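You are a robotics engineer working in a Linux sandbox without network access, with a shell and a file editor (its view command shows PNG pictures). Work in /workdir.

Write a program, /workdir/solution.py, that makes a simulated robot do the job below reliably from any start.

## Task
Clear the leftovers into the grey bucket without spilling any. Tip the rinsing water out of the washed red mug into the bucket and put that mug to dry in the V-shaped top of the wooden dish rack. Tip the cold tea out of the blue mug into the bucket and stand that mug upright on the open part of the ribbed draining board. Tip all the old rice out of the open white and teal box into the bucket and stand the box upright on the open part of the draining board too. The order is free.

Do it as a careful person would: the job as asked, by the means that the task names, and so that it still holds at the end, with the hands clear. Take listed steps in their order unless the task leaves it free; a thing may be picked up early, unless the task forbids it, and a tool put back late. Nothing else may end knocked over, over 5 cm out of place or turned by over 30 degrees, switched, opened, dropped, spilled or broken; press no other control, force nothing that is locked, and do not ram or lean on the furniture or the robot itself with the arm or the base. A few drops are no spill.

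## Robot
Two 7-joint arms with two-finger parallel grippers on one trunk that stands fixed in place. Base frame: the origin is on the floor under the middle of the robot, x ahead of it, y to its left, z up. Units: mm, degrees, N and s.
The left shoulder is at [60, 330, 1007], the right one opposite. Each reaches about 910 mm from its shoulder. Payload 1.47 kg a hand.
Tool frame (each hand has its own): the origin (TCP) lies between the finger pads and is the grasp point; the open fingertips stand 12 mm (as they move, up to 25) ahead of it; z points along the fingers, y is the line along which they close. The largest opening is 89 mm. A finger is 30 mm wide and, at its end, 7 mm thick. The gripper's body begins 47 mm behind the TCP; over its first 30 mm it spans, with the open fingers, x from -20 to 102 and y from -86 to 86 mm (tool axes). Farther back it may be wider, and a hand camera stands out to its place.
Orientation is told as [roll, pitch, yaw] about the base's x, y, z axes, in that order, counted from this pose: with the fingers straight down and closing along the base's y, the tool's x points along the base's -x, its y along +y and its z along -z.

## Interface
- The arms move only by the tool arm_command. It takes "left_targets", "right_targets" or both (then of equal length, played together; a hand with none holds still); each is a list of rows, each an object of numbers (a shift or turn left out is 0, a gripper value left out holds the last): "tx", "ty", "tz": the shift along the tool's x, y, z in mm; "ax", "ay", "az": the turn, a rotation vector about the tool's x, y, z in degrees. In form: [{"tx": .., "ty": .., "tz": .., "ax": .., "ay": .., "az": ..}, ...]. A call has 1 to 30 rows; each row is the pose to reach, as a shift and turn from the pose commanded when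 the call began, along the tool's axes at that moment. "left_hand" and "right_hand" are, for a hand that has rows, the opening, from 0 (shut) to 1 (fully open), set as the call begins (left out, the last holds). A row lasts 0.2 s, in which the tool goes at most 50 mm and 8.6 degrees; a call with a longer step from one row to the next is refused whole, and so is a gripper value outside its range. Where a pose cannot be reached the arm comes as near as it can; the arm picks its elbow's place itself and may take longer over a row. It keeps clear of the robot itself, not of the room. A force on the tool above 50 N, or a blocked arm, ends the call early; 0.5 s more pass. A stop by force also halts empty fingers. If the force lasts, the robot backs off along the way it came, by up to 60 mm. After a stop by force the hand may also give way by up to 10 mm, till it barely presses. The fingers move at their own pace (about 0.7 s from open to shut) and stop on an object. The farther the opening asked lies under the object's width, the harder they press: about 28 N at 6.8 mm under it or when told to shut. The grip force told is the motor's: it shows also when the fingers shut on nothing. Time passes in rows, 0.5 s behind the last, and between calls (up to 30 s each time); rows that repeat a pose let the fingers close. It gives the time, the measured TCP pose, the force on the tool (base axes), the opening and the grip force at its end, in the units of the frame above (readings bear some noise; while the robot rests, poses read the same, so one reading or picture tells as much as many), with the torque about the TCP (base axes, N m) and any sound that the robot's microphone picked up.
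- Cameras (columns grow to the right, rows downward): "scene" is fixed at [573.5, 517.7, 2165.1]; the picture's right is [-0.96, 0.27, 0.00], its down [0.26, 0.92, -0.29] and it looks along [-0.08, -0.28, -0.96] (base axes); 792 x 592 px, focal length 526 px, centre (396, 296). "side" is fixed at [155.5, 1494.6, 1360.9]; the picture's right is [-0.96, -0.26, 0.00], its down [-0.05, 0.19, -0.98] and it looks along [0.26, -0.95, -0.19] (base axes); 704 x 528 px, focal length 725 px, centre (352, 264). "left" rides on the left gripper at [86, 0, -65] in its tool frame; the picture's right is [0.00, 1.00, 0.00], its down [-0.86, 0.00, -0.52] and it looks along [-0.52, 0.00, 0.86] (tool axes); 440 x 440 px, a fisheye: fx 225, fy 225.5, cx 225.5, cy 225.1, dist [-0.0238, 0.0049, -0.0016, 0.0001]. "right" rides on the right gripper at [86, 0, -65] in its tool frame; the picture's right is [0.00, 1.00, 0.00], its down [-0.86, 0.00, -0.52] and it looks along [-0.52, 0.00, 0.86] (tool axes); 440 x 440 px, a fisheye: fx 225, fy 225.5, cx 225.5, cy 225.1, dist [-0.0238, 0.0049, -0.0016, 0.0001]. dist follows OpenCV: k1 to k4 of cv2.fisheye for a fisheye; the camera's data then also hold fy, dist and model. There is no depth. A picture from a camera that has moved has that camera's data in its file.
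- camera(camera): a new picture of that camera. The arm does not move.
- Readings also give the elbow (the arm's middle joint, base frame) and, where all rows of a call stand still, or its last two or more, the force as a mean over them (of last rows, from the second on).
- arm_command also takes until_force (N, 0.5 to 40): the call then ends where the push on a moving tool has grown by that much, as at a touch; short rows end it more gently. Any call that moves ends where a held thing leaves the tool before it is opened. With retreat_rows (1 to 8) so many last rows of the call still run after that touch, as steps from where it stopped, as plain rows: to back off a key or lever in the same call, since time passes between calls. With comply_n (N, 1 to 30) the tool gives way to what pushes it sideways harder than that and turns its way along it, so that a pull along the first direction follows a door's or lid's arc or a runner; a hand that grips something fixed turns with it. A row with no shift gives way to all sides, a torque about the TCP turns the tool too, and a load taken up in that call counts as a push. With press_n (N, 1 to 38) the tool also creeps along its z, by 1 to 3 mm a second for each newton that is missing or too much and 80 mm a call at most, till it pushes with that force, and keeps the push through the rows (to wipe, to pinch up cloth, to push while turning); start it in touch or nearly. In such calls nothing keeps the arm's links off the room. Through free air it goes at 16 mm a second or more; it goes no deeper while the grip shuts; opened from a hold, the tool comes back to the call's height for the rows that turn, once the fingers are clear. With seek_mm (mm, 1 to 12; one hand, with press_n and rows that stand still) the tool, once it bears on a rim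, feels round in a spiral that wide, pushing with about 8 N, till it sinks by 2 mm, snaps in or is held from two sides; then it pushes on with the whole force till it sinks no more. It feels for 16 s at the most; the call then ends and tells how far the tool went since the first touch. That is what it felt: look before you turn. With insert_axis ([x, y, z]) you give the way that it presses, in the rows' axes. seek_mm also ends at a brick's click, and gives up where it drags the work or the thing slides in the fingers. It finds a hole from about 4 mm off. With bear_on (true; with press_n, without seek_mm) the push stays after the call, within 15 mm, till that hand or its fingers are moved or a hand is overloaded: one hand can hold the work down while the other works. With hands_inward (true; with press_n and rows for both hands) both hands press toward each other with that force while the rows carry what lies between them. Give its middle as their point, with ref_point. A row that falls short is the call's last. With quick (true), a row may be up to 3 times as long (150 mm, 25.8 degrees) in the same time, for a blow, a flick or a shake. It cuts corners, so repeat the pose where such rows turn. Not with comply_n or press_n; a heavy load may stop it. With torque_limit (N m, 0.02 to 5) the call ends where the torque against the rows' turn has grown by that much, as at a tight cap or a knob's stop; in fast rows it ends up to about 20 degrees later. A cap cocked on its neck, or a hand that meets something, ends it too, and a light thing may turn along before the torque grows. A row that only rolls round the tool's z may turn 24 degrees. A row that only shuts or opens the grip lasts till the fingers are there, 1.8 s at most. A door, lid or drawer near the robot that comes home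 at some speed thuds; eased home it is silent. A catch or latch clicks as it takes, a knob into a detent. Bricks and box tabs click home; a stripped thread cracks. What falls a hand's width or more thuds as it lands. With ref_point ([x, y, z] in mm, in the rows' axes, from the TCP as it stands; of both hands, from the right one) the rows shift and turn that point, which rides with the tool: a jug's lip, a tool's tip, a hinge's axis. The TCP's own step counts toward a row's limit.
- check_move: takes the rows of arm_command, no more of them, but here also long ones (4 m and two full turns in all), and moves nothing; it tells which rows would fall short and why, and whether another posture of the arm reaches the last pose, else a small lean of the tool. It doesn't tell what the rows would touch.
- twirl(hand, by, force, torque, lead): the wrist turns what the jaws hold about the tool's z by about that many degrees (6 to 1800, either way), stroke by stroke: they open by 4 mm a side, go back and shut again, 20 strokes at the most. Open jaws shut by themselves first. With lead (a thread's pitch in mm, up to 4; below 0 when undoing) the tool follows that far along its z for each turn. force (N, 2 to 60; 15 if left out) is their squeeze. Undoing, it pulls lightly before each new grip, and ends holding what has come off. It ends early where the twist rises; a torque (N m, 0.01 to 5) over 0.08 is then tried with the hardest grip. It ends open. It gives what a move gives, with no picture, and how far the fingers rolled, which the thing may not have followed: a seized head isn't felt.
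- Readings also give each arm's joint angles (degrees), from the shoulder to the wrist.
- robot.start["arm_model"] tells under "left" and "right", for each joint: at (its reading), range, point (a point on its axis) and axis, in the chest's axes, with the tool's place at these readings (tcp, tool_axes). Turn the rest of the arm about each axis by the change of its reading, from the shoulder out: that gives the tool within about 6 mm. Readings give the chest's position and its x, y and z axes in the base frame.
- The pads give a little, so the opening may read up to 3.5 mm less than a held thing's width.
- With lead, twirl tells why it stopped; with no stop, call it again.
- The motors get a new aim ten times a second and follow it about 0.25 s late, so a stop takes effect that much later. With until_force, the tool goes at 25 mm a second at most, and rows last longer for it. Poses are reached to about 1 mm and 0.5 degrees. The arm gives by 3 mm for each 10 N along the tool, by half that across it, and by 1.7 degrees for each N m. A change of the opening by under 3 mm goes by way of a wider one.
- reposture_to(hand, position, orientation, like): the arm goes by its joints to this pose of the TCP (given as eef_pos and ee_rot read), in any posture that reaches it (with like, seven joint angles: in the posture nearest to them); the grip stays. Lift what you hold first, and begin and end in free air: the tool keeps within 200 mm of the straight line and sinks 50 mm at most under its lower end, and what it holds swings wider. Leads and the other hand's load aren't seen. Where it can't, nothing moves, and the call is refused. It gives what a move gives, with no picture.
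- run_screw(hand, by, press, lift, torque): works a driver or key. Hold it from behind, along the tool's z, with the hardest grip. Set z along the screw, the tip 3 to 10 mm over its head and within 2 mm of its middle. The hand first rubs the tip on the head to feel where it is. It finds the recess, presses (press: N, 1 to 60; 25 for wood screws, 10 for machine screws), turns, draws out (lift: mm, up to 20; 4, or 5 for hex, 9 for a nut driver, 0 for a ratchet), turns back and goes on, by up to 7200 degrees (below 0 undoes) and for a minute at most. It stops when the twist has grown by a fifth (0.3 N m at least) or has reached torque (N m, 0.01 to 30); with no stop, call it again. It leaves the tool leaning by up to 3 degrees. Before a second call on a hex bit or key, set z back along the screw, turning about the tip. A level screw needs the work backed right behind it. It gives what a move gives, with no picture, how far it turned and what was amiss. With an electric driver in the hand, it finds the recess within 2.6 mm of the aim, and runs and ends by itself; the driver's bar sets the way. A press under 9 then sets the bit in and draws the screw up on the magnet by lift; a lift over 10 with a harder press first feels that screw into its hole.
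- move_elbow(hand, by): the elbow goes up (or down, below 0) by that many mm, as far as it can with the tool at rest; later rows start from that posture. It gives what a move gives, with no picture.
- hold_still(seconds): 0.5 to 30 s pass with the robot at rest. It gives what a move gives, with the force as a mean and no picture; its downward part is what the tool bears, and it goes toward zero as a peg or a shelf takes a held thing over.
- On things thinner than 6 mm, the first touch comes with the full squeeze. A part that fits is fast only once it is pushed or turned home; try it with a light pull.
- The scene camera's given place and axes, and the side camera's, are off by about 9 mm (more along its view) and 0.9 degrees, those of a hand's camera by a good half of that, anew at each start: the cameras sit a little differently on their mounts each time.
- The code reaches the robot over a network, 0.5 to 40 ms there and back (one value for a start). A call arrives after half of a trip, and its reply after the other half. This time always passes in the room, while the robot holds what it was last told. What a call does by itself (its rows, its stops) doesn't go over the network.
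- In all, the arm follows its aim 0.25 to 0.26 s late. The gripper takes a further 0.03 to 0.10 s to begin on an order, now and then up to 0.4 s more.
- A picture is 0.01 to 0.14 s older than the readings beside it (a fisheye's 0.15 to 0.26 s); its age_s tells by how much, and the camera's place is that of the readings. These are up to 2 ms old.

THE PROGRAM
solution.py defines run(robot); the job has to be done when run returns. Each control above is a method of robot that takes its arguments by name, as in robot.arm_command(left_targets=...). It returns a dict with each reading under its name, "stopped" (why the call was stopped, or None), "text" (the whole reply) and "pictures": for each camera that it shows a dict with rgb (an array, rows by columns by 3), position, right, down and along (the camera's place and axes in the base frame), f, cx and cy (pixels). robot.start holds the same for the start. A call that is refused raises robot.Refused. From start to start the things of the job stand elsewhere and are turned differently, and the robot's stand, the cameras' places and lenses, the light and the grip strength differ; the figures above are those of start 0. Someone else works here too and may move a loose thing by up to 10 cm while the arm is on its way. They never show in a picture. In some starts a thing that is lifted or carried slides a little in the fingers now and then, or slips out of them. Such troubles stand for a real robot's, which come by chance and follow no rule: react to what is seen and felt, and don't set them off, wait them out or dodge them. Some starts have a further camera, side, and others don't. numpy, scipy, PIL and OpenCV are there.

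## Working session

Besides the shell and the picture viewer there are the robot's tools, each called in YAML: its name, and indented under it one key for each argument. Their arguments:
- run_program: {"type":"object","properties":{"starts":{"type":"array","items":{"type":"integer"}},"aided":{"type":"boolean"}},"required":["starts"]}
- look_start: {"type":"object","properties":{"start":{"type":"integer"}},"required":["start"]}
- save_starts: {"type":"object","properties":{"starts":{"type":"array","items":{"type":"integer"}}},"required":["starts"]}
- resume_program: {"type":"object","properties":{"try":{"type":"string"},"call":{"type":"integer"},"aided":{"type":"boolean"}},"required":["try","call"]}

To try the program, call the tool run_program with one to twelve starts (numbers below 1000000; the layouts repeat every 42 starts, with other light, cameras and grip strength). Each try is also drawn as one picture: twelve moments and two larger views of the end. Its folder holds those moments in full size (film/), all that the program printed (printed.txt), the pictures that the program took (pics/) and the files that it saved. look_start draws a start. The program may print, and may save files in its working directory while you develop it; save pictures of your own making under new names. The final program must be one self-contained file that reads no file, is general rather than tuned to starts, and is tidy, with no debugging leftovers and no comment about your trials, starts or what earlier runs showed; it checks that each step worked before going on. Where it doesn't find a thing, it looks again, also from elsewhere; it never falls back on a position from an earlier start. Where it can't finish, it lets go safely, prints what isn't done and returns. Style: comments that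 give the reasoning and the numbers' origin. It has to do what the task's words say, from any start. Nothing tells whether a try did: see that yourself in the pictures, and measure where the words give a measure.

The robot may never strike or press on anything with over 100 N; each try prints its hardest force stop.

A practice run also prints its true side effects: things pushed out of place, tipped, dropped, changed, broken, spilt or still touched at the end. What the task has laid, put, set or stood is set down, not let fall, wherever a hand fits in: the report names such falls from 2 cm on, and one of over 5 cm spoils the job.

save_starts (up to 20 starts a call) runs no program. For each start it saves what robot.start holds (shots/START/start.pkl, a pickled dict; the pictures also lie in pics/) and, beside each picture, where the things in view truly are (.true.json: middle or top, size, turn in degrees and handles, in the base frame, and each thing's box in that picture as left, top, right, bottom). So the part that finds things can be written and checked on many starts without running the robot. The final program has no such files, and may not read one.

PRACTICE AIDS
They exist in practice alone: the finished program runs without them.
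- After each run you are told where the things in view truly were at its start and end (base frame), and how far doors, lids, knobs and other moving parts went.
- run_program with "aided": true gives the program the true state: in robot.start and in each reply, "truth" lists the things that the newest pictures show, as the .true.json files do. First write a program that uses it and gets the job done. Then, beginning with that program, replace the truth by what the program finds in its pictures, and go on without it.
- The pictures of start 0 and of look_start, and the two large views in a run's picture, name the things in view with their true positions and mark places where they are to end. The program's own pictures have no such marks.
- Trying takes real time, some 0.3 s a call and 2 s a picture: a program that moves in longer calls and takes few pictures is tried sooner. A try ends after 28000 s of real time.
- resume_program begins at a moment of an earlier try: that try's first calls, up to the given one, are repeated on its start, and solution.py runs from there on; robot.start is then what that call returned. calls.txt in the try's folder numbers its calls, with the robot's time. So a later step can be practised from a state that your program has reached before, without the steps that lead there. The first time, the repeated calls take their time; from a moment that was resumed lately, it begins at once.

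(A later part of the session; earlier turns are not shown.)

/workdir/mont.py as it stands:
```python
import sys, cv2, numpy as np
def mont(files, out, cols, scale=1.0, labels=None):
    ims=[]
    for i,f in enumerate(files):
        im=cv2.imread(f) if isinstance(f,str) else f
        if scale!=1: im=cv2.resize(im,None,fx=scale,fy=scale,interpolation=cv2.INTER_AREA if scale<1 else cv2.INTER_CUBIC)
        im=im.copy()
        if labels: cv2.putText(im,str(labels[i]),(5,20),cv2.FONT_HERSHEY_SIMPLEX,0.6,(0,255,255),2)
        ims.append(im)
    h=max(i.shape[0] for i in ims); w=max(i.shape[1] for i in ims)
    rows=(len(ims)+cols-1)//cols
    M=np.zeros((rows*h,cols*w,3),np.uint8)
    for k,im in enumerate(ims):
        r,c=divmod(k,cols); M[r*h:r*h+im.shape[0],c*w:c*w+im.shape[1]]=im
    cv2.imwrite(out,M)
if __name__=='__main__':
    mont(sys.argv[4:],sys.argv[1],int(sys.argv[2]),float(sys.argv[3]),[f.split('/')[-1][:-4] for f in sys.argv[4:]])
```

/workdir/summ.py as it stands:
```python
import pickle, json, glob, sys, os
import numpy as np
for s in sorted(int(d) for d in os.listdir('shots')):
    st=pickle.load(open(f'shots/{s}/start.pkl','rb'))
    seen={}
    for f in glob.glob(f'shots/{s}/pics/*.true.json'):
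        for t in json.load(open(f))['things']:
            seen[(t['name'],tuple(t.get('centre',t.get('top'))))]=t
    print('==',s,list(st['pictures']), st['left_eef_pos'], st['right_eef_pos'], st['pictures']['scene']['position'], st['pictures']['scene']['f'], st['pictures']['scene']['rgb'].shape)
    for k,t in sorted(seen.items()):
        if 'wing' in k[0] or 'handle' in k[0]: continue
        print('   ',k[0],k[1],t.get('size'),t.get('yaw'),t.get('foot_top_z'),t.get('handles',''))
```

View /workdir/v/m1.png

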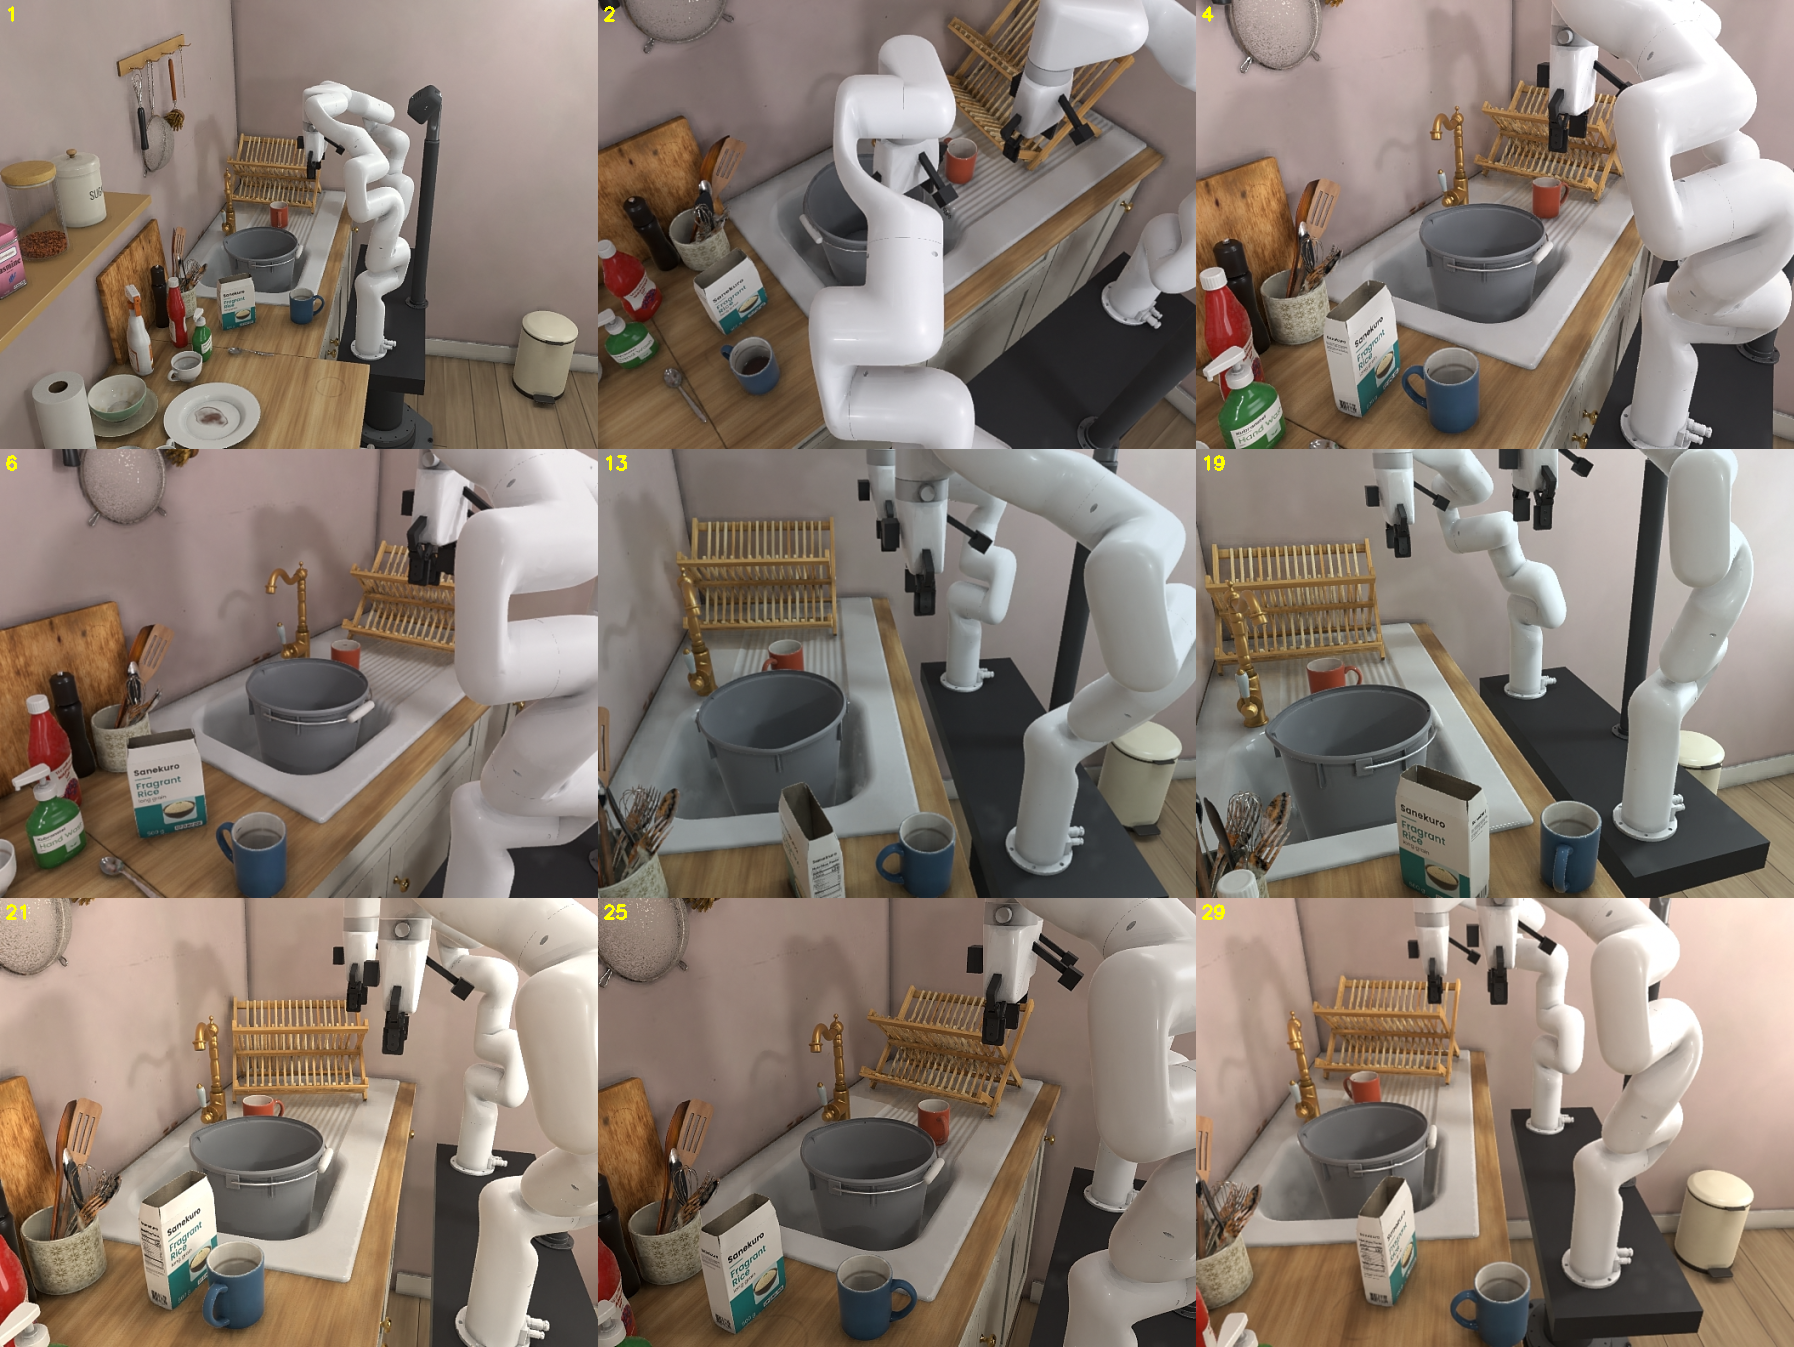

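View /workdir/v/m2.png

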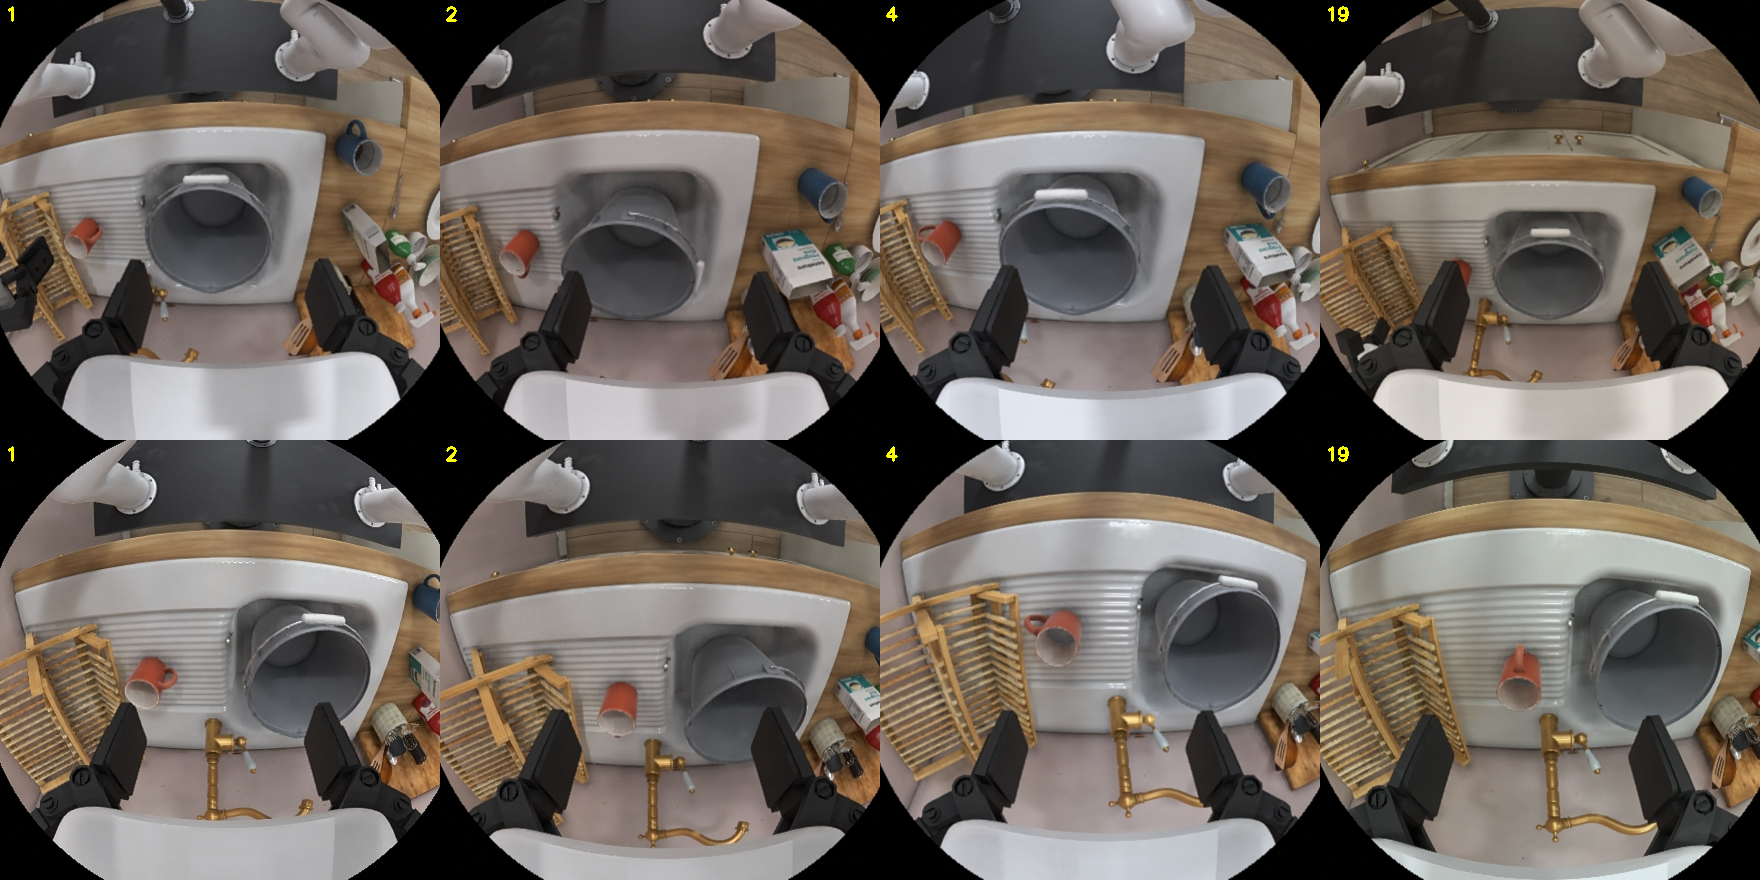

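```bash
cd /workdir; python3 - <<'E'
import pickle, numpy as np
from scipy.spatial.transform import Rotation as Rot
np.set_printoptions(precision=2,suppress=True,linewidth=150)
def fk(m,q):
    R=np.eye(3); t=np.zeros(3); pts=[];axs=[]
    for i in range(7):
        a=np.array(m['axis'][i]); a/=np.linalg.norm(a); p=np.array(m['point'][i])
        pts.append(R@p+t); axs.append(R@a)
        Ri=Rot.from_rotvec(a*np.radians(q[i]-m['at'][i])).as_matrix()
        t=R@(p-Ri@p)+t; R=R@Ri
    return R@np.array(m['tcp'])+t, R@np.array(m['tool_axes']).T, np.array(pts), np.array(axs)
for s in (0,1,19):
    st=pickle.load(open(f'shots/{s}/start.pkl','rb'))
    for h in ('left','right'):
        p,R,pts,axs=fk(st['arm_model'][h],np.zeros(7))
        print(s,h,p,R.ravel())
        if s==0: print(np.c_[pts,axs])
for s in range(0,32,3):
    st=pickle.load(open(f'shots/{s}/start.pkl','rb'))
    print(s,[ (st['pictures'][h]['f'],st['pictures'][h]['fy'],st['pictures'][h]['cx'],st['pictures'][h]['cy'],st['pictures'][h]['dist'][0],st['pictures'][h]['rgb'].shape[0]) for h in ('left','right')], st['left_joint angles'], st['right_joint angles'], st['chest position'])
    for h in ('left','right'):
        R=Rot.from_euler('xyz',st[h+'_ee_rot'],degrees=True).as_matrix()@np.diag([-1,1,-1])
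        c=st['pictures'][h]
        print('    ',R.T@(c['position']-st[h+'_eef_pos']),R.T@c['along'],st[h+'_ee_rot'],end='')
    print()
E
python3 - <<'E'
import cv2,json
from mont import *
ims=[]
for s,c,n in ((13,'side','mug'),(6,'side','mug'),(4,'side','fragrant rice box'),(20,'scene','mug'),(20,'scene','fragrant rice box'),(6,'scene','mug')):
    im=cv2.imread(f'/workdir/shots/{s}/pics/000_{c}.png')
    for t in json.load(open(f'/workdir/shots/{s}/pics/000_{c}.true.json'))['things']:
        if t['name']==n:
            l,u,r,b=t['box']; cx,cy=(l+r)//2,(u+b)//2; h=max(r-l,b-u)//2+8
            cr=cv2.getRectSubPix(im,(2*h,2*h),(cx,cy)); ims.append(cv2.resize(cr,(330,330),interpolation=cv2.INTER_CUBIC))
mont(ims,'/workdir/v/m1.png',5)
E
```

```text
0 left [-41.05 329.97 882.4 ] [-1.  0.  0. -0. -1. -0.  0. -0.  1.]
[[ 60.   330.     0.     0.     0.    -1.  ]
 [ 60.   330.     0.     0.     1.     0.  ]
 [ 59.98 330.03 292.97   0.    -0.    -1.  ]
 [112.46 329.98 293.03   0.     1.     0.  ]
 [ 34.99 330.   635.56  -0.     0.    -1.  ]
 [ 34.99 330.   635.56   0.     1.     0.  ]
 [-41.04 330.   732.6   -0.     0.    -1.  ]]
0 right [ -41.05 -330.06  882.33] [-1. -0.  0.  0. -1. -0.  0. -0.  1.]
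[[  60.   -330.      0.      0.      0.      1.  ]
 [  60.   -330.      0.      0.      1.      0.  ]
 [  59.96 -329.99  292.98   -0.     -0.      1.  ]
 [ 112.51 -330.02  293.01    0.      1.     -0.  ]
 [  34.96 -330.01  635.54   -0.      0.      1.  ]
 [  34.96 -330.01  635.54    0.      1.      0.  ]
 [ -41.06 -330.03  732.53    0.     -0.      1.  ]]
1 left [-41.   330.01 882.26] [-1.  0. -0. -0. -1.  0. -0.  0.  1.]
1 right [ -41.12 -330.04  882.29] [-1.  0. -0. -0. -1. -0. -0. -0.  1.]
19 left [-41.   329.92 882.27] [-1. -0.  0.  0. -1.  0.  0.  0.  1.]
19 right [ -41.04 -329.98  882.32] [-1. -0. -0.  0. -1.  0. -0.  0.  1.]
0 [(225.0, 225.5, 225.5, 225.1, np.float64(-0.0238), 440), (225.0, 225.5, 225.5, 225.1, np.float64(-0.0238), 440)] [65.9, -34.2, -23.1, 94.1, -14.3, 117.3, -140.1] [-38.6, -23.9, 8.6, 90.9, 3.8, 112.8, 150.7] [0.1, -0.2, 1007.0]
     [ 86.61   0.7  -63.25] [-0.52  0.    0.86] [0.0, 0.1, 0.0]     [ 85.7  -1.1 -65.4] [-0.52  0.    0.86] [0.0, 0.0, 0.0]
3 [(225.0, 225.5, 225.5, 225.1, np.float64(-0.0238), 440), (225.0, 225.5, 225.5, 225.1, np.float64(-0.0238), 440)] [65.9, -17.1, -25.8, 83.5, -7.9, 111.9, -141.8] [39.5, -12.1, 2.5, 73.6, 0.6, 118.4, -137.8] [-0.2, -0.1, 1007.0]
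     [ 87.    0.4 -63.4] [-0.52  0.    0.86] [0.0, 0.0, 0.0]     [ 86.4  -1.1 -65. ] [-0.52  0.    0.86] [0.0, 0.0, 0.0]
6 [(225.0, 225.5, 225.5, 225.1, np.float64(-0.0238), 440), (225.0, 225.5, 225.5, 225.1, np.float64(-0.0238), 440)] [48.0, -26.7, -6.7, 79.7, -3.8, 126.8, -140.3] [45.4, -1.2, 5.3, 69.5, 0.1, 111.7, -129.3] [0.1, 0.2, 1007.0]
     [ 86.2  -0.1 -63.8] [-0.52 -0.    0.86] [0.0, 0.0, 0.0]     [ 85.8   1.4 -65.1] [-0.52 -0.    0.86] [0.0, 0.0, 0.0]
9 [(225.0, 225.5, 225.5, 225.1, np.float64(-0.0238), 440), (225.0, 225.5, 225.5, 225.1, np.float64(-0.0238), 440)] [81.5, -34.2, -27.5, 81.2, -19.3, 128.2, -134.1] [45.0, -2.1, 5.1, 70.5, 0.2, 111.6, -129.8] [0.0, 0.1, 1007.1]
     [ 86.8   0.1 -63.7] [-0.52  0.    0.86] [0.0, 0.0, 0.0]     [ 85.4  -0.7 -65.3] [-0.52 -0.    0.86] [0.0, 0.0, 0.0]
12 [(225.0, 225.5, 225.5, 225.1, np.float64(-0.0238), 440), (225.0, 225.5, 225.5, 225.1, np.float64(-0.0238), 440)] [49.9, -22.9, -7.5, 78.9, -3.5, 123.8, -138.9] [41.7, -10.9, 1.8, 74.3, 0.4, 116.6, -136.4] [-0.0, 0.0, 1006.9]
     [ 86.8  -0.1 -63.6] [-0.52  0.    0.86] [0.0, 0.0, 0.0]     [ 85.1   0.1 -65.2] [-0.52 -0.    0.86] [0.0, 0.0, 0.0]
15 [(225.0, 225.5, 225.5, 225.1, np.float64(-0.0238), 440), (225.0, 225.5, 225.5, 225.1, np.float64(-0.0238), 440)] [72.6, -33.8, -23.5, 79.9, -17.0, 130.4, -138.5] [43.8, -2.6, 6.0, 71.1, 0.3, 111.5, -130.1] [0.1, -0.0, 1006.9]
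     [ 85.9   0.5 -63.3] [-0.52  0.    0.86] [0.0, 0.0, 0.0]     [ 87.6   0.1 -65.3] [-0.52  0.    0.86] [0.0, 0.0, 0.0]
18 [(225.0, 225.5, 225.5, 225.1, np.float64(-0.0238), 440), (225.0, 225.5, 225.5, 225.1, np.float64(-0.0238), 440)] [56.3, -30.8, -9.4, 77.3, -6.6, 133.0, -136.3] [47.6, 1.5, 4.6, 66.3, -0.1, 112.2, -127.8] [0.0, 0.0, 1007.0]
     [ 86.2   0.1 -63.3] [-0.52 -0.    0.86] [0.0, 0.0, 0.0]     [ 87.5   0.1 -65. ] [-0.52 -0.    0.86] [0.0, 0.0, 0.0]
21 [(225.0, 225.5, 225.5, 225.1, np.float64(-0.0238), 440), (225.0, 225.5, 225.5, 225.1, np.float64(-0.0238), 440)] [63.6, -41.0, -20.3, 97.5, -15.3, 120.8, -139.9] [45.6, 2.9, -5.6, 64.6, 0.3, 112.5, -139.9] [-0.0, -0.1, 1007.0]
     [ 86.5   0.3 -63.7] [-0.52  0.    0.86] [0.0, 0.0, 0.0]     [ 85.8  -0.8 -65.1] [-0.52  0.    0.86] [0.0, 0.0, 0.0]
24 [(225.0, 225.5, 225.5, 225.1, np.float64(-0.0238), 440), (225.0, 225.5, 225.5, 225.1, np.float64(-0.0238), 440)] [82.0, -37.7, -28.9, 92.9, -19.8, 119.6, -131.7] [39.2, -11.6, 3.7, 76.1, 0.8, 115.4, -136.7] [-0.0, -0.0, 1006.9]
     [ 86.    0.5 -63.4] [-0.52  0.    0.86] [0.0, 0.0, 0.0]     [ 87.3  -0.5 -65.1] [-0.52  0.    0.86] [0.0, 0.0, 0.0]
27 [(225.0, 225.5, 225.5, 225.1, np.float64(-0.0238), 440), (225.0, 225.5, 225.5, 225.1, np.float64(-0.0238), 440)] [78.2, -31.2, -27.8, 80.6, -17.5, 126.2, -136.7] [41.6, -5.1, 5.2, 69.8, 0.5, 115.3, -133.0] [0.0, -0.1, 1007.0]
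     [ 86.5   0.6 -63.4] [-0.52 -0.    0.86] [0.0, 0.0, 0.0]     [ 86.5  -1.2 -65.4] [-0.52 -0.    0.86] [0.0, 0.0, 0.0]
30 [(225.0, 225.5, 225.5, 225.1, np.float64(-0.0238), 440), (225.0, 225.5, 225.5, 225.1, np.float64(-0.0238), 440)] [61.6, -34.0, -21.1, 94.6, -13.0, 117.0, -142.1] [43.0, -5.8, 5.0, 74.6, 0.5, 111.2, -131.9] [-0.1, 0.1, 1006.8]
     [ 86.91  -0.41 -63.45] [-0.52  0.    0.86] [-0.1, 0.1, 0.0]     [ 85.1   0.2 -65.3] [-0.52  0.    0.86] [0.0, 0.0, 0.0]
```

View /workdir/v/m1.png

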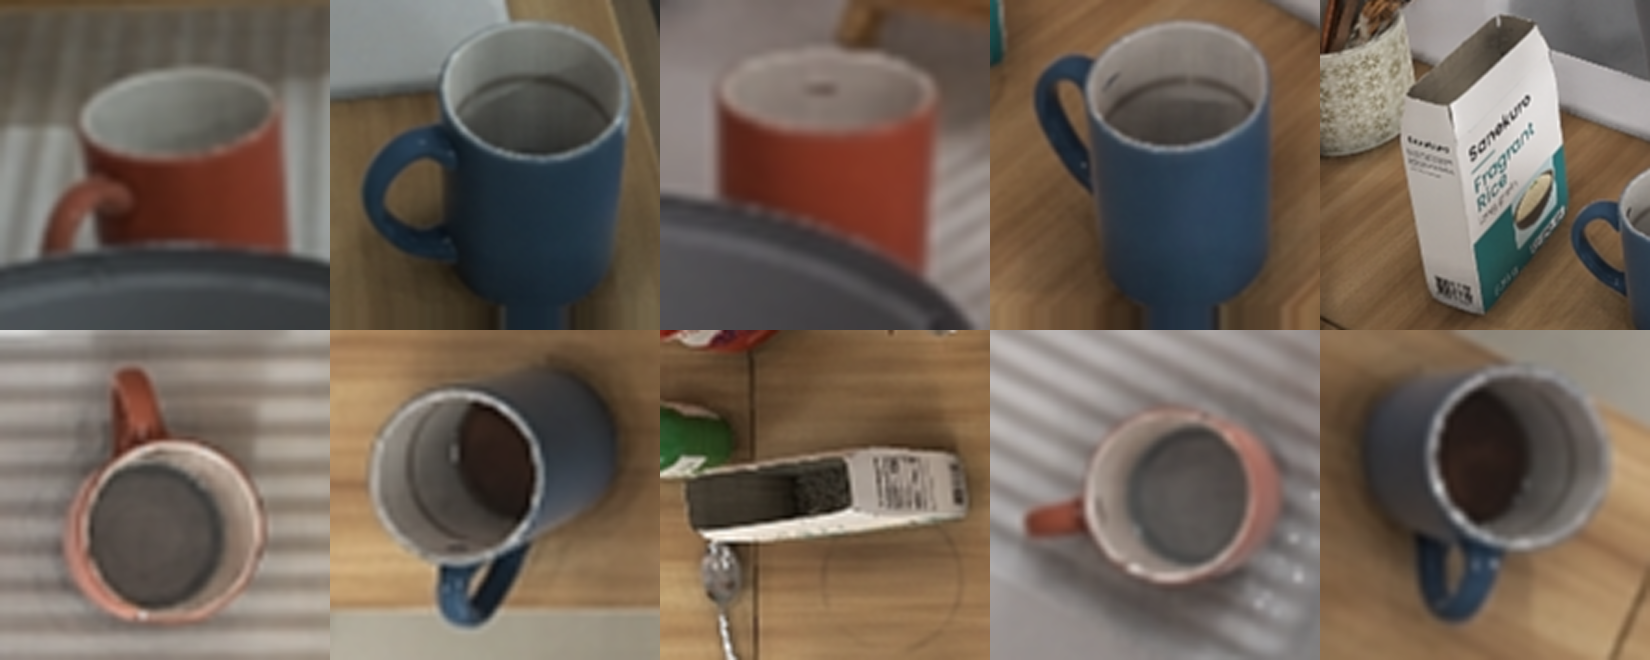

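```bash
cd /workdir
cat > xlib.py <<'E'
"""experiment helpers"""
import numpy as np, pickle, os
from scipy.spatial.transform import Rotation as Rot
np.set_printoptions(precision=1,suppress=True,linewidth=160)
R0=np.diag([-1.,1,-1])
def rv(a): return Rot.from_rotvec(np.radians(np.asarray(a,float))).as_matrix()
def Rz(d): return rv([0,0,d])
def pose(r,h): return np.array(r[h+'_eef_pos'],float), Rot.from_euler('xyz',r[h+'_ee_rot'],degrees=True).as_matrix()@R0
def rpy(R): return Rot.from_matrix(R@R0).as_euler('xyz',degrees=True)
def tool(az,al,flip=False):
    """fingers lean al from straight down toward azimuth az; camera on the near/low side unless flip"""
    R=Rz(az)@rv([0,-al,0])@R0
    return R@Rz(180) if flip else R
class X:
    def __init__(s,robot):
        s.r=robot; s.last=dict(robot.start); s.log=[('start',None,robot.start)]
    def call(s,name,tag=None,**k):
        o=getattr(s.r,name)(**k); s.log.append((tag or name,k,o))
        if 'left_eef_pos' in o: s.last=o
        return o
    def rows(s,h,ways,step=40,turn=7,frm=None):
        p,R=frm or pose(s.last,h); out=[]
        for q,Q in ways:
            q=np.array(q,float); w=Rot.from_matrix(R.T@Q).as_rotvec(degrees=True)
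            n=max(1,int(np.ceil(max(np.linalg.norm(q-p)/step,np.linalg.norm(w)/turn))))
            for i in range(1,n+1): out.append((p+(q-p)*i/n,R@rv(w*i/n)))
            p,R=q,Q
        return out
    def rel(s,h,poses):
        p,R=pose(s.last,h); L=[]
        for q,Q in poses:
            t=R.T@(q-p); w=Rot.from_matrix(R.T@Q).as_rotvec(degrees=True)
            L.append(dict(zip(('tx','ty','tz','ax','ay','az'),map(float,[*t,*w]))))
        return L
    def go(s,h,ways,step=40,turn=7,grip=None,chunk=20,tag=None,**k):
        P=s.rows(h,ways,step,turn)
        for i in range(0,len(P),chunk):
            a={h+'_targets':s.rel(h,P[i:i+chunk])}
            if grip is not None: a[h+'_hand']=grip
            o=s.call('arm_command',tag=tag,**a,**k)
            if o['stopped']: print('STOP',o['stopped']); break
        p,R=pose(s.last,h)
        print(tag or '',h,'at',p,rpy(R),'err %.1f %.1f'%(np.linalg.norm(p-P[-1][0]),np.degrees(Rot.from_matrix(R.T@P[-1][1]).magnitude())),'q',np.array(o[h+'_joint angles']),'F',o[h+'_force'],'T',o[h+'_torque'],'w',o[h+'_grip_width'],o[h+'_grip_force'],'t',o['time_s'])
        return o
    def grip(s,h,g,n=4):
        o=s.call('arm_command',**{h+'_targets':[{}]*n,h+'_hand':g}); print('grip',o[h+'_grip_width'],o[h+'_grip_force'],o[h+'_force'],o['stopped']); return o
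    def cam(s,c,tag=None): return s.call('camera',tag=tag or 'cam',camera=c)
    def save(s): pickle.dump(s.log,open('log.pkl','wb'))
E
cat > solution.py <<'E'
import sys, os
sys.path.insert(0,'/workdir')
from xlib import *
def run(robot):
    print(os.getcwd(), [a for a in dir(robot) if not a.startswith('_')])
    x=X(robot)
    try:
        o=x.go('right',[([450,-150,1253],tool(0,0))]); print(o['text']); print(o.keys(), o['pictures'].keys())
        o=x.cam('right'); print(o['text']); print(o.keys())
        o=x.call('check_move',right_targets=[{'tx':-800.}]); print(o)
        o=x.call('check_move',right_targets=[{'tx':-8.}]); print(o)
        for p,az,al in (([560,-200,1200],0,0),([560,-200,1200],40,0),([560,-200,1150],-40,0),([520,-440,1300],0,0),([620,-440,1300],0,-30),([430,-440,1230],0,30),([400,-450,1150],0,50)):
            x.go('right',[(p,tool(az,al))],chunk=4); x.cam('right')
        x.go('right',[([400,-450,1300],tool(0,0)),([420,-200,1250],tool(0,0))],chunk=4)
        for p,az,al in (([480,520,1250],0,0),([420,560,1200],40,0),([480,520,1200],-30,0),([560,520,1260],0,-10),([500,140,1250],0,0)):
            x.go('left',[(p,tool(az,al))],chunk=4); x.cam('left')
        x.go('left',[([400,450,1250],tool(0,0))],chunk=4); x.cam('side')
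        x.go('left',[([400,450,1250],tool(-90,0))],chunk=4); x.cam('side')
        x.grip('left',0.87); x.cam('side'); x.cam('left')
        x.grip('left',0.53); x.cam('side'); x.cam('left')
        x.grip('left',0); x.cam('side'); x.cam('left')
    finally: x.save()
E
```

```text
(no output)
```

run_program:
  starts: [10]
  aided: true

```text
start 10: the program crashed; ended at 14 s after 18 calls; force stops 0; side effects: none; picture: runs/003_start10/film.png
truly, at the start (base frame, mm): mug middle [587.0, -211.0, 953.0], turned -76.0 degrees; bucket middle [547.0, 141.0, 869.0], turned -90.0 degrees; dish rack top [621.0, -461.0, 1056.0], turned -90.0 degrees; mug middle [338.0, 514.0, 951.0], turned -104.0 degrees; draining board top [545.0, -165.0, 905.0], turned -90.0 degrees; fragrant rice box middle [450.0, 587.0, 989.0], turned -78.0 degrees; bucket handle middle [414.0, 141.0, 975.0], turned to 93.0 degrees (shut 93.0, open -93.0); tap spout middle [714.0, -10.0, 1160.0], turned to -0.0 degrees (shut 0.0, open 40.0); tap lever middle [731.0, 9.0, 1010.0], turned to 0.0 degrees (shut 0.0, open 30.0); tap heat collar middle [731.0, -22.0, 975.0], turned to 0.0 degrees (shut 0.0, open 70.0)
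truly, at the end (base frame, mm): mug middle [587.0, -211.0, 953.0], turned -76.0 degrees; bucket middle [547.0, 141.0, 869.0], turned -90.0 degrees; dish rack top [621.0, -461.0, 1056.0], turned -90.0 degrees; mug middle [338.0, 514.0, 951.0], turned -104.0 degrees; draining board top [545.0, -165.0, 905.0], turned -90.0 degrees; fragrant rice box middle [450.0, 587.0, 989.0], turned -78.0 degrees; dish rack middle [621.0, -469.0, 1049.0], turned -90.0 degrees; dish rack wing middle [626.0, -451.0, 1040.0], turned to -0.0 degrees (shut 72.0, open 0.0); bucket handle middle [414.0, 141.0, 975.0], turned to 93.0 degrees (shut 93.0, open -93.0); cup shelf middle [629.0, -318.0, 965.0], turned to -0.0 degrees (shut 85.0, open 0.0); tap spout middle [714.0, -10.0, 1160.0], turned to -0.0 degrees (shut 0.0, open 40.0)
truly, parts that move: bucket handle turns from 93 (shut) to -93 (open) degrees: 93 at the start, 93 to 93 on the way, 93 at the end; tap spout turns from 0 (shut) to 40 (open) degrees: -0 at the start, -0 to -0 on the way, -0 at the end; tap lever turns from 0 (shut) to 30 (open) degrees: 0 at the start, 0 to 0 on the way, 0 at the end; tap heat collar turns from 0 (shut) to 70 (open) degrees: 0 at the start, 0 to 0 on the way, 0 at the end; cup shelf turns from 85 (shut) to 0 (open) degrees: -0 at the start, -0 to -0 on the way, -0 at the end; dish rack wing turns from 72 (shut) to 0 (open) degrees: -0 at the start, -0 to -0 on the way, -0 at the end
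 -318.0, 965.0], 'handles': [[627.0, -279.0, 983.0]], 'moves': 'turns', 'axis': [1.0, -0.03, 0.01], 'pivot': [625.0, -370.0, 944.0], 'now': -0.0, 'shut_open': [85.0, 0.0]}, {'name': 'tap lever', 'centre': [731.0, 9.0, 1010.0], 'handles': [[731.0, 17.0, 1042.0]], 'moves': 'turns', 'axis': [-1.0, 0.0, 0.0], 'pivot': [731.0, -1.0, 974.0], 'now': 0.0, 'shut_open': [0.0, 30.0]}, {'name': 'dish rack wing', 'centre': [626.0, -451.0, 1040.0], 'handles': [[623.0, -329.0, 1133.0]], 'moves': 'turns', 'axis': [1.0, -0.03, 0.01], 'pivot': [621.0, -461.0, 1044.0], 'now': -0.0, 'shut_open': [72.0, 0.0]}, {'name': 'tap heat collar', 'centre': [731.0, -22.0, 975.0], 'handles': [[731.0, -23.0, 975.0]], 'moves': 'turns', 'axis': [0.0, -1.0, 0.03], 'pivot': [731.0, -72.0, 976.0], 'now': 0.0, 'shut_open': [0.0, 70.0]}, {'name': 'dish rack', 'centre': [621.0, -469.0, 1049.0], 'size': [280.0, 412.0, 286.0], 'yaw': -90.0, 'tilt': 0, 'foot_top_z': [906.0, 1193.0]}], 'pictures': {}}
 right at [ 561.5 -200.6 1199.8] [0.  0.1 0. ] err 1.6 0.1 q [  17.4   17.6   -4.3   55.     1.4  107.5 -166.3] F [0.0, -0.5, -0.6] T [0.02, 0.05, -0.01] w 88.8 0.1 t 2.8
 right at [ 560.3 -199.9 1200.4] [ 0.3 -0.3 39.9] err 0.5 0.4 q [ -21.1   54.4  119.6   50.   -74.8  132.7 -175.2] F [0.4, 0.9, 0.0] T [-0.01, -0.01, 0.02] w 88.8 0.1 t 5.9
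 right at [ 560.2 -199.8 1149.2] [  0.1  -0.1 -40.3] err 0.8 0.3 q [-32.1  59.3 117.8  67.6 -67.3 124.3 -89.2] F [-0.1, 1.0, 0.3] T [-0.03, 0.03, -0.02] w 88.8 0.1 t 10.8
 right at [ 528.5 -390.9 1270.8] [ 0.2  0.  -7.8] err 57.8 7.8 q [ -24.3   39.9  107.1   20.5  -81.2  141.6 -163.6] F [-1.1, 0.4, -1.0] T [0.05, 0.02, 0.02] w 88.8 0.0 t 13.3
Traceback (most recent call last):
  File "solution.py", line 13, in run
    x.go('right',[(p,tool(az,al))],chunk=4); x.cam('right')
    ~~~~^^^^^^^^^^^^^^^^^^^^^^^^^^^^^^^^^^^
  File "/workdir/xlib.py", line 40, in go
    o=s.call('arm_command',tag=tag,**a,**k)
  File "/workdir/xlib.py", line 18, in call
    o=getattr(s.r,name)(**k); s.log.append((tag or name,k,o))
Refused: row 1 steps farther than a row can; nothing moved
```

```bash
cd /workdir; ls runs/003_start10 runs/003_start10/pics; cut -c1-420 runs/003_start10/printed.txt | head -90; cat runs/003_start10/calls.txt | cut -c1-200 | head
```

```text
runs/003_start10:
calls.txt
film
film.png
log.pkl
pics
printed.txt
solution.py

runs/003_start10/pics:
000_left.json
000_left.png
000_right.json
000_right.png
000_scene.json
000_scene.png
000_side.json
000_side.png
002_right.json
002_right.png
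006_right.json
006_right.png
010_right.json
010_right.png
014_right.json
014_right.png
018_right.json
018_right.png
/workdir/runs/003_start10 ['Refused', 'start']
 right at [ 447.4 -149.3 1254.5] [0.1 0.1 0.1] err 3.1 0.2 q [  25.3    2.6   -0.4   64.7    0.2  112.7 -155.1] F [-0.2, 0.4, 0.8] T [0.0, -0.04, 0.01] w 88.8 0.0 t 1.2
time_s: 1.2
left_eef_pos: [312.1, 236.8, 1252.9]
left_ee_rot: [0.0, 0.0, 0.0]
left_force: [-0.8, 0.3, 0.6]
left_torque: [-0.03, 0.03, 0.02]
left_grip_width: 88.5
left_grip_force: 0.0
left_joint angles: [68.3, -33.1, -24.4, 93.2, -14.6, 116.7, -139.2]
left_elbow: [37.7, 445.9, 1281.3]
right_eef_pos: [447.4, -149.3, 1254.5]
right_ee_rot: [0.1, 0.1, 0.1]
right_force: [-0.2, 0.4, 0.8]
right_torque: [0.0, -0.04, 0.01]
right_grip_width: 88.8
right_grip_force: 0.0
right_joint angles: [25.3, 2.6, -0.4, 64.7, 0.2, 112.7, -155.1]
right_elbow: [120.8, -303.3, 1297.4]
right joints allow a turn about the tool's z of: [330.0, -20.0]
chest position: [0.0, 0.2, 1007.0]
chest axes: [[1.0, 0.0, 0.0], [0.0, 1.0, -0.0001], [0.0, 0.0001, 1.0]]
dict_keys(['stopped', 'text', 'time_s', 'left_eef_pos', 'left_ee_rot', 'left_force', 'left_torque', 'left_grip_width', 'left_grip_force', 'left_joint angles', 'left_elbow', 'right_eef_pos', 'right_ee_rot', 'right_force', 'right_torque', 'right_grip_width', 'right_grip_force', 'right_joint angles', 'right_elbow', "right joints allow a turn about the tool's z of", 'chest position', 'chest axes', 'truth', 'pictures']) d
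taken
dict_keys(['stopped', 'text', 'taken', 'truth', 'pictures'])
{'stopped': None, 'text': 'right hand would fall short: row 1 (row 1: the arm is stretched; short by 725.0 mm and 0.0 degrees; no clear posture reaches the last pose from here)', 'right hand would fall short': 'row 1 (row 1: the arm is stretched; short by 725.0 mm and 0.0 degrees; no clear posture reaches the last pose from here)', 'truth': [{'name': 'mug', 'centre': [587.0, -211.0, 953.0], 'size': [116.0, 78.0, 95.0
{'stopped': None, 'text': 'every row is in reach', 'every row is in reach': '', 'truth': [{'name': 'mug', 'centre': [587.0, -211.0, 953.0], 'size': [116.0, 78.0, 95.0], 'yaw': -76.0, 'tilt': 1, 'foot_top_z': [904.0, 1001.0], 'handles': [[600.0, -263.0, 961.0]]}, {'name': 'bucket', 'centre': [547.0, 141.0, 869.0], 'size': [280.0, 276.0, 265.0], 'yaw': -90.0, 'tilt': 0, 'foot_top_z': [737.0, 1002.0]}, {'name': 'dish ra
 right at [ 561.5 -200.6 1199.8] [0.  0.1 0. ] err 1.6 0.1 q [  17.4   17.6   -4.3   55.     1.4  107.5 -166.3] F [0.0, -0.5, -0.6] T [0.02, 0.05, -0.01] w 88.8 0.1 t 2.8
 right at [ 560.3 -199.9 1200.4] [ 0.3 -0.3 39.9] err 0.5 0.4 q [ -21.1   54.4  119.6   50.   -74.8  132.7 -175.2] F [0.4, 0.9, 0.0] T [-0.01, -0.01, 0.02] w 88.8 0.1 t 5.9
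 right at [ 560.2 -199.8 1149.2] [  0.1  -0.1 -40.3] err 0.8 0.3 q [-32.1  59.3 117.8  67.6 -67.3 124.3 -89.2] F [-0.1, 1.0, 0.3] T [-0.03, 0.03, -0.02] w 88.8 0.1 t 10.8
 right at [ 528.5 -390.9 1270.8] [ 0.2  0.  -7.8] err 57.8 7.8 q [ -24.3   39.9  107.1   20.5  -81.2  141.6 -163.6] F [-1.1, 0.4, -1.0] T [0.05, 0.02, 0.02] w 88.8 0.0 t 13.3
Traceback (most recent call last):
  File "solution.py", line 13, in run
    x.go('right',[(p,tool(az,al))],chunk=4); x.cam('right')
    ~~~~^^^^^^^^^^^^^^^^^^^^^^^^^^^^^^^^^^^
  File "/workdir/xlib.py", line 40, in go
    o=s.call('arm_command',tag=tag,**a,**k)
  File "/workdir/xlib.py", line 18, in call
    o=getattr(s.r,name)(**k); s.log.append((tag or name,k,o))
Refused: row 1 steps farther than a row can; nothing moved
1 1.2 s arm_command
2 1.2 s camera
3 1.3 s check_move
4 1.3 s check_move
5 2.8 s arm_command
6 2.8 s camera
7 5.0 s arm_command
8 5.9 s arm_command
9 5.9 s camera
10 8.0 s arm_command
```

```bash
cd /workdir; python3 mont.py v/m1.png 4 1.0 runs/003_start10/pics/0{02,06,10,14}_right.png; cat > kin.py <<'E'
import numpy as np
from scipy.spatial.transform import Rotation as Rot
def rod(a,t):
    x,y,z=a; c,s=np.cos(t),np.sin(t); C=1-c
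    return np.array([[c+x*x*C,x*y*C-z*s,x*z*C+y*s],[y*x*C+z*s,c+y*y*C,y*z*C-x*s],[z*x*C-y*s,z*y*C+x*s,c+z*z*C]])
def logR(R):
    v=np.array([R[2,1]-R[1,2],R[0,2]-R[2,0],R[1,0]-R[0,1]])/2; s=np.linalg.norm(v); c=(np.trace(R)-1)/2
    if s<1e-6: return v if c>0 else Rot.from_matrix(R).as_rotvec()
    return v*np.arctan2(s,c)/s
class Arm:
    def __init__(s,start,h):
        m=start['arm_model'][h]; c=np.array(start['chest position'])
        s.at=np.radians(m['at']); s.lo,s.hi=np.radians(m['range']).T
        s.pt=np.array(m['point'])+c; s.ax=np.array(m['axis']); s.ax/=np.linalg.norm(s.ax,axis=1)[:,None]
        s.tcp=np.array(m['tcp'])+c; s.R=np.array(m['tool_axes']).T
    def fk(s,q):
        R=np.eye(3); t=np.zeros(3); P=np.empty((7,3)); A=np.empty((7,3))
        for i in range(7):
            P[i]=R@s.pt[i]+t; A[i]=R@s.ax[i]
            R=R@rod(s.ax[i],q[i]-s.at[i]); t=P[i]-R@s.pt[i]
        return R@s.tcp+t,R@s.R,P,A
    def ik(s,q,p,R,it=30,W=None,lam=0.01,L=300.):
        q=q.copy()
        for _ in range(it):
            p0,Q,P,A=s.fk(q); e=np.r_[(p-p0)/L,logR(R@Q.T)]
            if np.linalg.norm(e)<3e-4: break
            J=np.r_[np.cross(A,p0-P).T/L,A.T]
            if W is not None: J=J*W
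            n=np.linalg.norm(e)
            if n>0.5: e=e*0.5/n
            dq=J.T@np.linalg.solve(J@J.T+lam**2*np.eye(6),e)
            if W is not None: dq=dq*W
            q=np.clip(q+dq,s.lo,s.hi)
        p0,Q,_,_=s.fk(q)
        return q,np.linalg.norm(p-p0),np.degrees(np.linalg.norm(logR(R@Q.T)))
E
python3 - <<'E'
import pickle,sys
sys.path.insert(0,'/workdir')
from xlib import *; from kin import *
log=pickle.load(open('/workdir/runs/003_start10/log.pkl','rb'))
A=Arm(log[0][2],'right'); prev=log[0][2]
for tag,k,o in log[1:]:
    if 'right_eef_pos' not in o: continue
    q=np.radians(prev['right_joint angles']); p0,R0_=pose(prev,'right'); p1,R1=pose(o,'right')
    w=logR(R0_.T@R1)
    for t in np.linspace(0,1,21)[1:]:
        q,e,f=A.ik(q,p0+(p1-p0)*t,R0_@Rot.from_rotvec(w*t).as_matrix())
    print(np.degrees(q),np.array(o['right_joint angles']), np.linalg.norm(A.fk(np.radians(o['right_joint angles']))[0]-p1).round(1))
    prev=o
E
```

```text
[  25.8    2.6   -0.9   64.6    0.2  112.8 -155.2] [  25.3    2.6   -0.4   64.7    0.2  112.7 -155.1] 0.5
[  17.9   17.6   -5.    55.     1.6  107.5 -166.4] [  17.4   17.6   -4.3   55.     1.4  107.5 -166.3] 0.4
[ -25.8   30.    72.9   54.3  -31.7  112.5 -175. ] [ -25.5   30.2   72.9   54.1  -31.9  112.7 -175.2] 0.6
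[ -22.7   52.1  115.    50.3  -69.7  130.1 -175. ] [ -21.1   54.4  119.6   50.   -74.8  132.7 -175.2] 0.2
[ -25.2   56.7  119.6   56.7  -72.3  130.5 -146.2] [ -25.1   56.7  119.7   56.7  -72.4  130.5 -146.2] 0.6
[ -28.6   58.2  119.3   62.1  -69.6  127.9 -117.7] [ -28.5   58.2  119.3   62.   -69.7  127.9 -117.7] 0.4
[-32.1  59.4 118.   67.8 -67.4 124.4 -89.2] [-32.1  59.3 117.8  67.6 -67.3 124.3 -89.2] 0.7
[ -39.7   53.   124.1   55.3  -69.9  135.  -123.9] [ -39.8   52.7  123.7   55.2  -69.5  134.8 -124. ] 0.4
[ -25.4   40.4  109.8   21.8  -82.3  141.9 -162.7] [ -24.3   39.9  107.1   20.5  -81.2  141.6 -163.6] 0.3
[ -24.1   38.5   98.3   20.   -73.4  140.1 -164.5] [ -24.2   39.9  106.8   20.4  -81.3  141.7 -163.7] 0.7
```

View /workdir/v/m1.png

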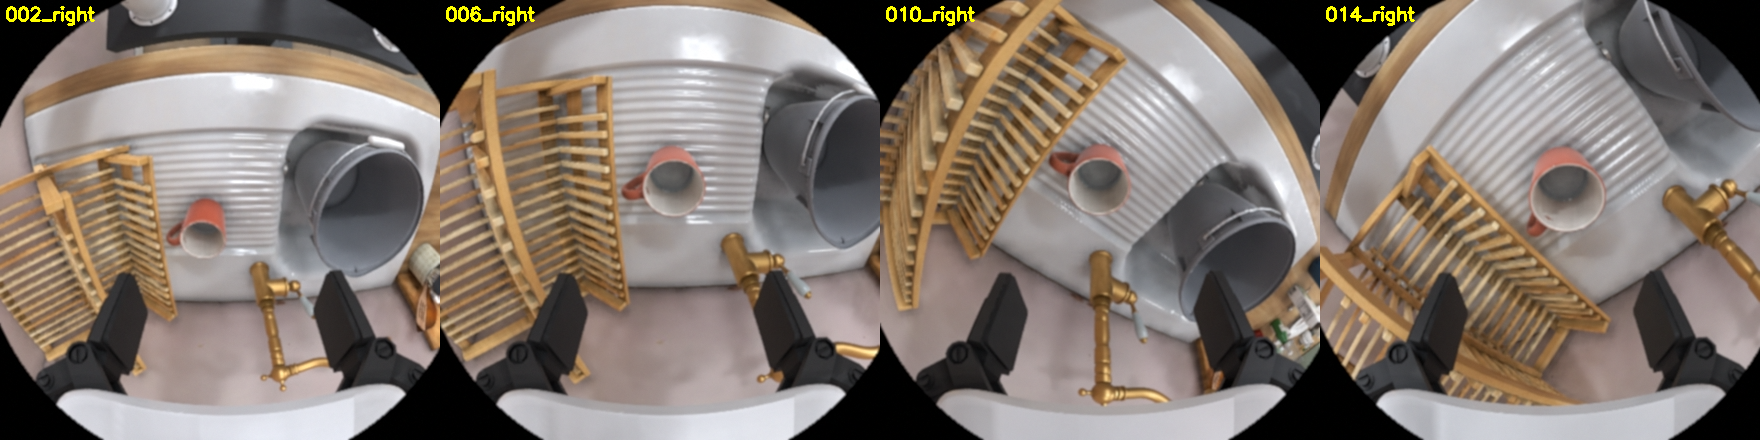

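```bash
cd /workdir; python3 - <<'E'
s=open('xlib.py').read()
s=s.replace("s.r=robot; s.last=dict(robot.start); s.log=[('start',None,robot.start)]","s.r=robot; s.last=dict(robot.start); s.log=[('start',None,robot.start)]\n        s.cmd={h:pose(s.last,h) for h in ('left','right')}")
s=s.replace("p,R=frm or pose(s.last,h); out=[]","p,R=frm or s.cmd[h]; out=[]")
s=s.replace("p,R=pose(s.last,h); L=[]","p,R=s.cmd[h]; L=[]")
s=s.replace("chunk=20,tag=None,**k):\n        P=s.rows(h,ways,step,turn)","chunk=30,tag=None,settle=2,**k):\n        P=s.rows(h,ways,step,turn); P+=[P[-1]]*settle")
s=s.replace("            if o['stopped']: print('STOP',o['stopped']); break","            s.cmd[h]=P[i:i+chunk][-1]\n            if o['stopped']: print('STOP',o['stopped']); s.cmd[h]=pose(o,h); break")
s+='''    def repo(s,h,p,R,like=None):
        k=dict(hand=h,position=[float(v) for v in p],orientation=[float(v) for v in rpy(R)])
        if like is not None: k['like']=[float(v) for v in like]
        o=s.call('reposture_to',**k); s.cmd[h]=(np.array(p,float),R)
        pp,RR=pose(o,h); print('repo',h,pp,rpy(RR),np.array(o[h+'_joint angles']),o['stopped'],o['time_s']); return o
'''
open('xlib.py','w').write(s)
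E
cat > solution.py <<'E'
import sys, os
sys.path.insert(0,'/workdir')
from xlib import *
def run(robot):
    x=X(robot)
    try:
        x.go('right',[([450,-200,1280],tool(-90,0)),([450,-200,1280],tool(-180,0))]); x.cam('right')
        for p,az,al,f in (([500,-440,1300],0,0,1),([420,-440,1280],0,30,1),([350,-460,1150],0,65,1),([330,-460,1070],0,85,1),([330,-460,1250],0,40,1),([560,-250,1250],-60,0,0),([480,-150,1100],0,20,1),([450,-100,1200],-10,0,0)):
            x.go('right',[(p,tool(az,al,f))]); x.cam('right')
        x.go('right',[([400,-350,1280],tool(-60,0))])
        for p,az,al in (([480,520,1250],0,0),([420,560,1200],60,0),([400,520,1200],120,0),([400,520,1200],180,0),([450,140,1250],180,0)):
            x.go('left',[(p,tool(az,al))]); x.cam('left')
        x.go('left',[([400,650,1250],tool(180,0))]); x.cam('side');x.cam('scene')
        x.go('left',[([400,650,1250],tool(90,0))]); x.cam('side')
        x.grip('left',0.87); x.cam('side'); x.cam('left')
        x.grip('left',0.53); x.cam('side'); x.cam('left')
        x.grip('left',0); x.cam('side'); x.cam('left')
    finally: x.save()
E
```

```text
(no output)
```

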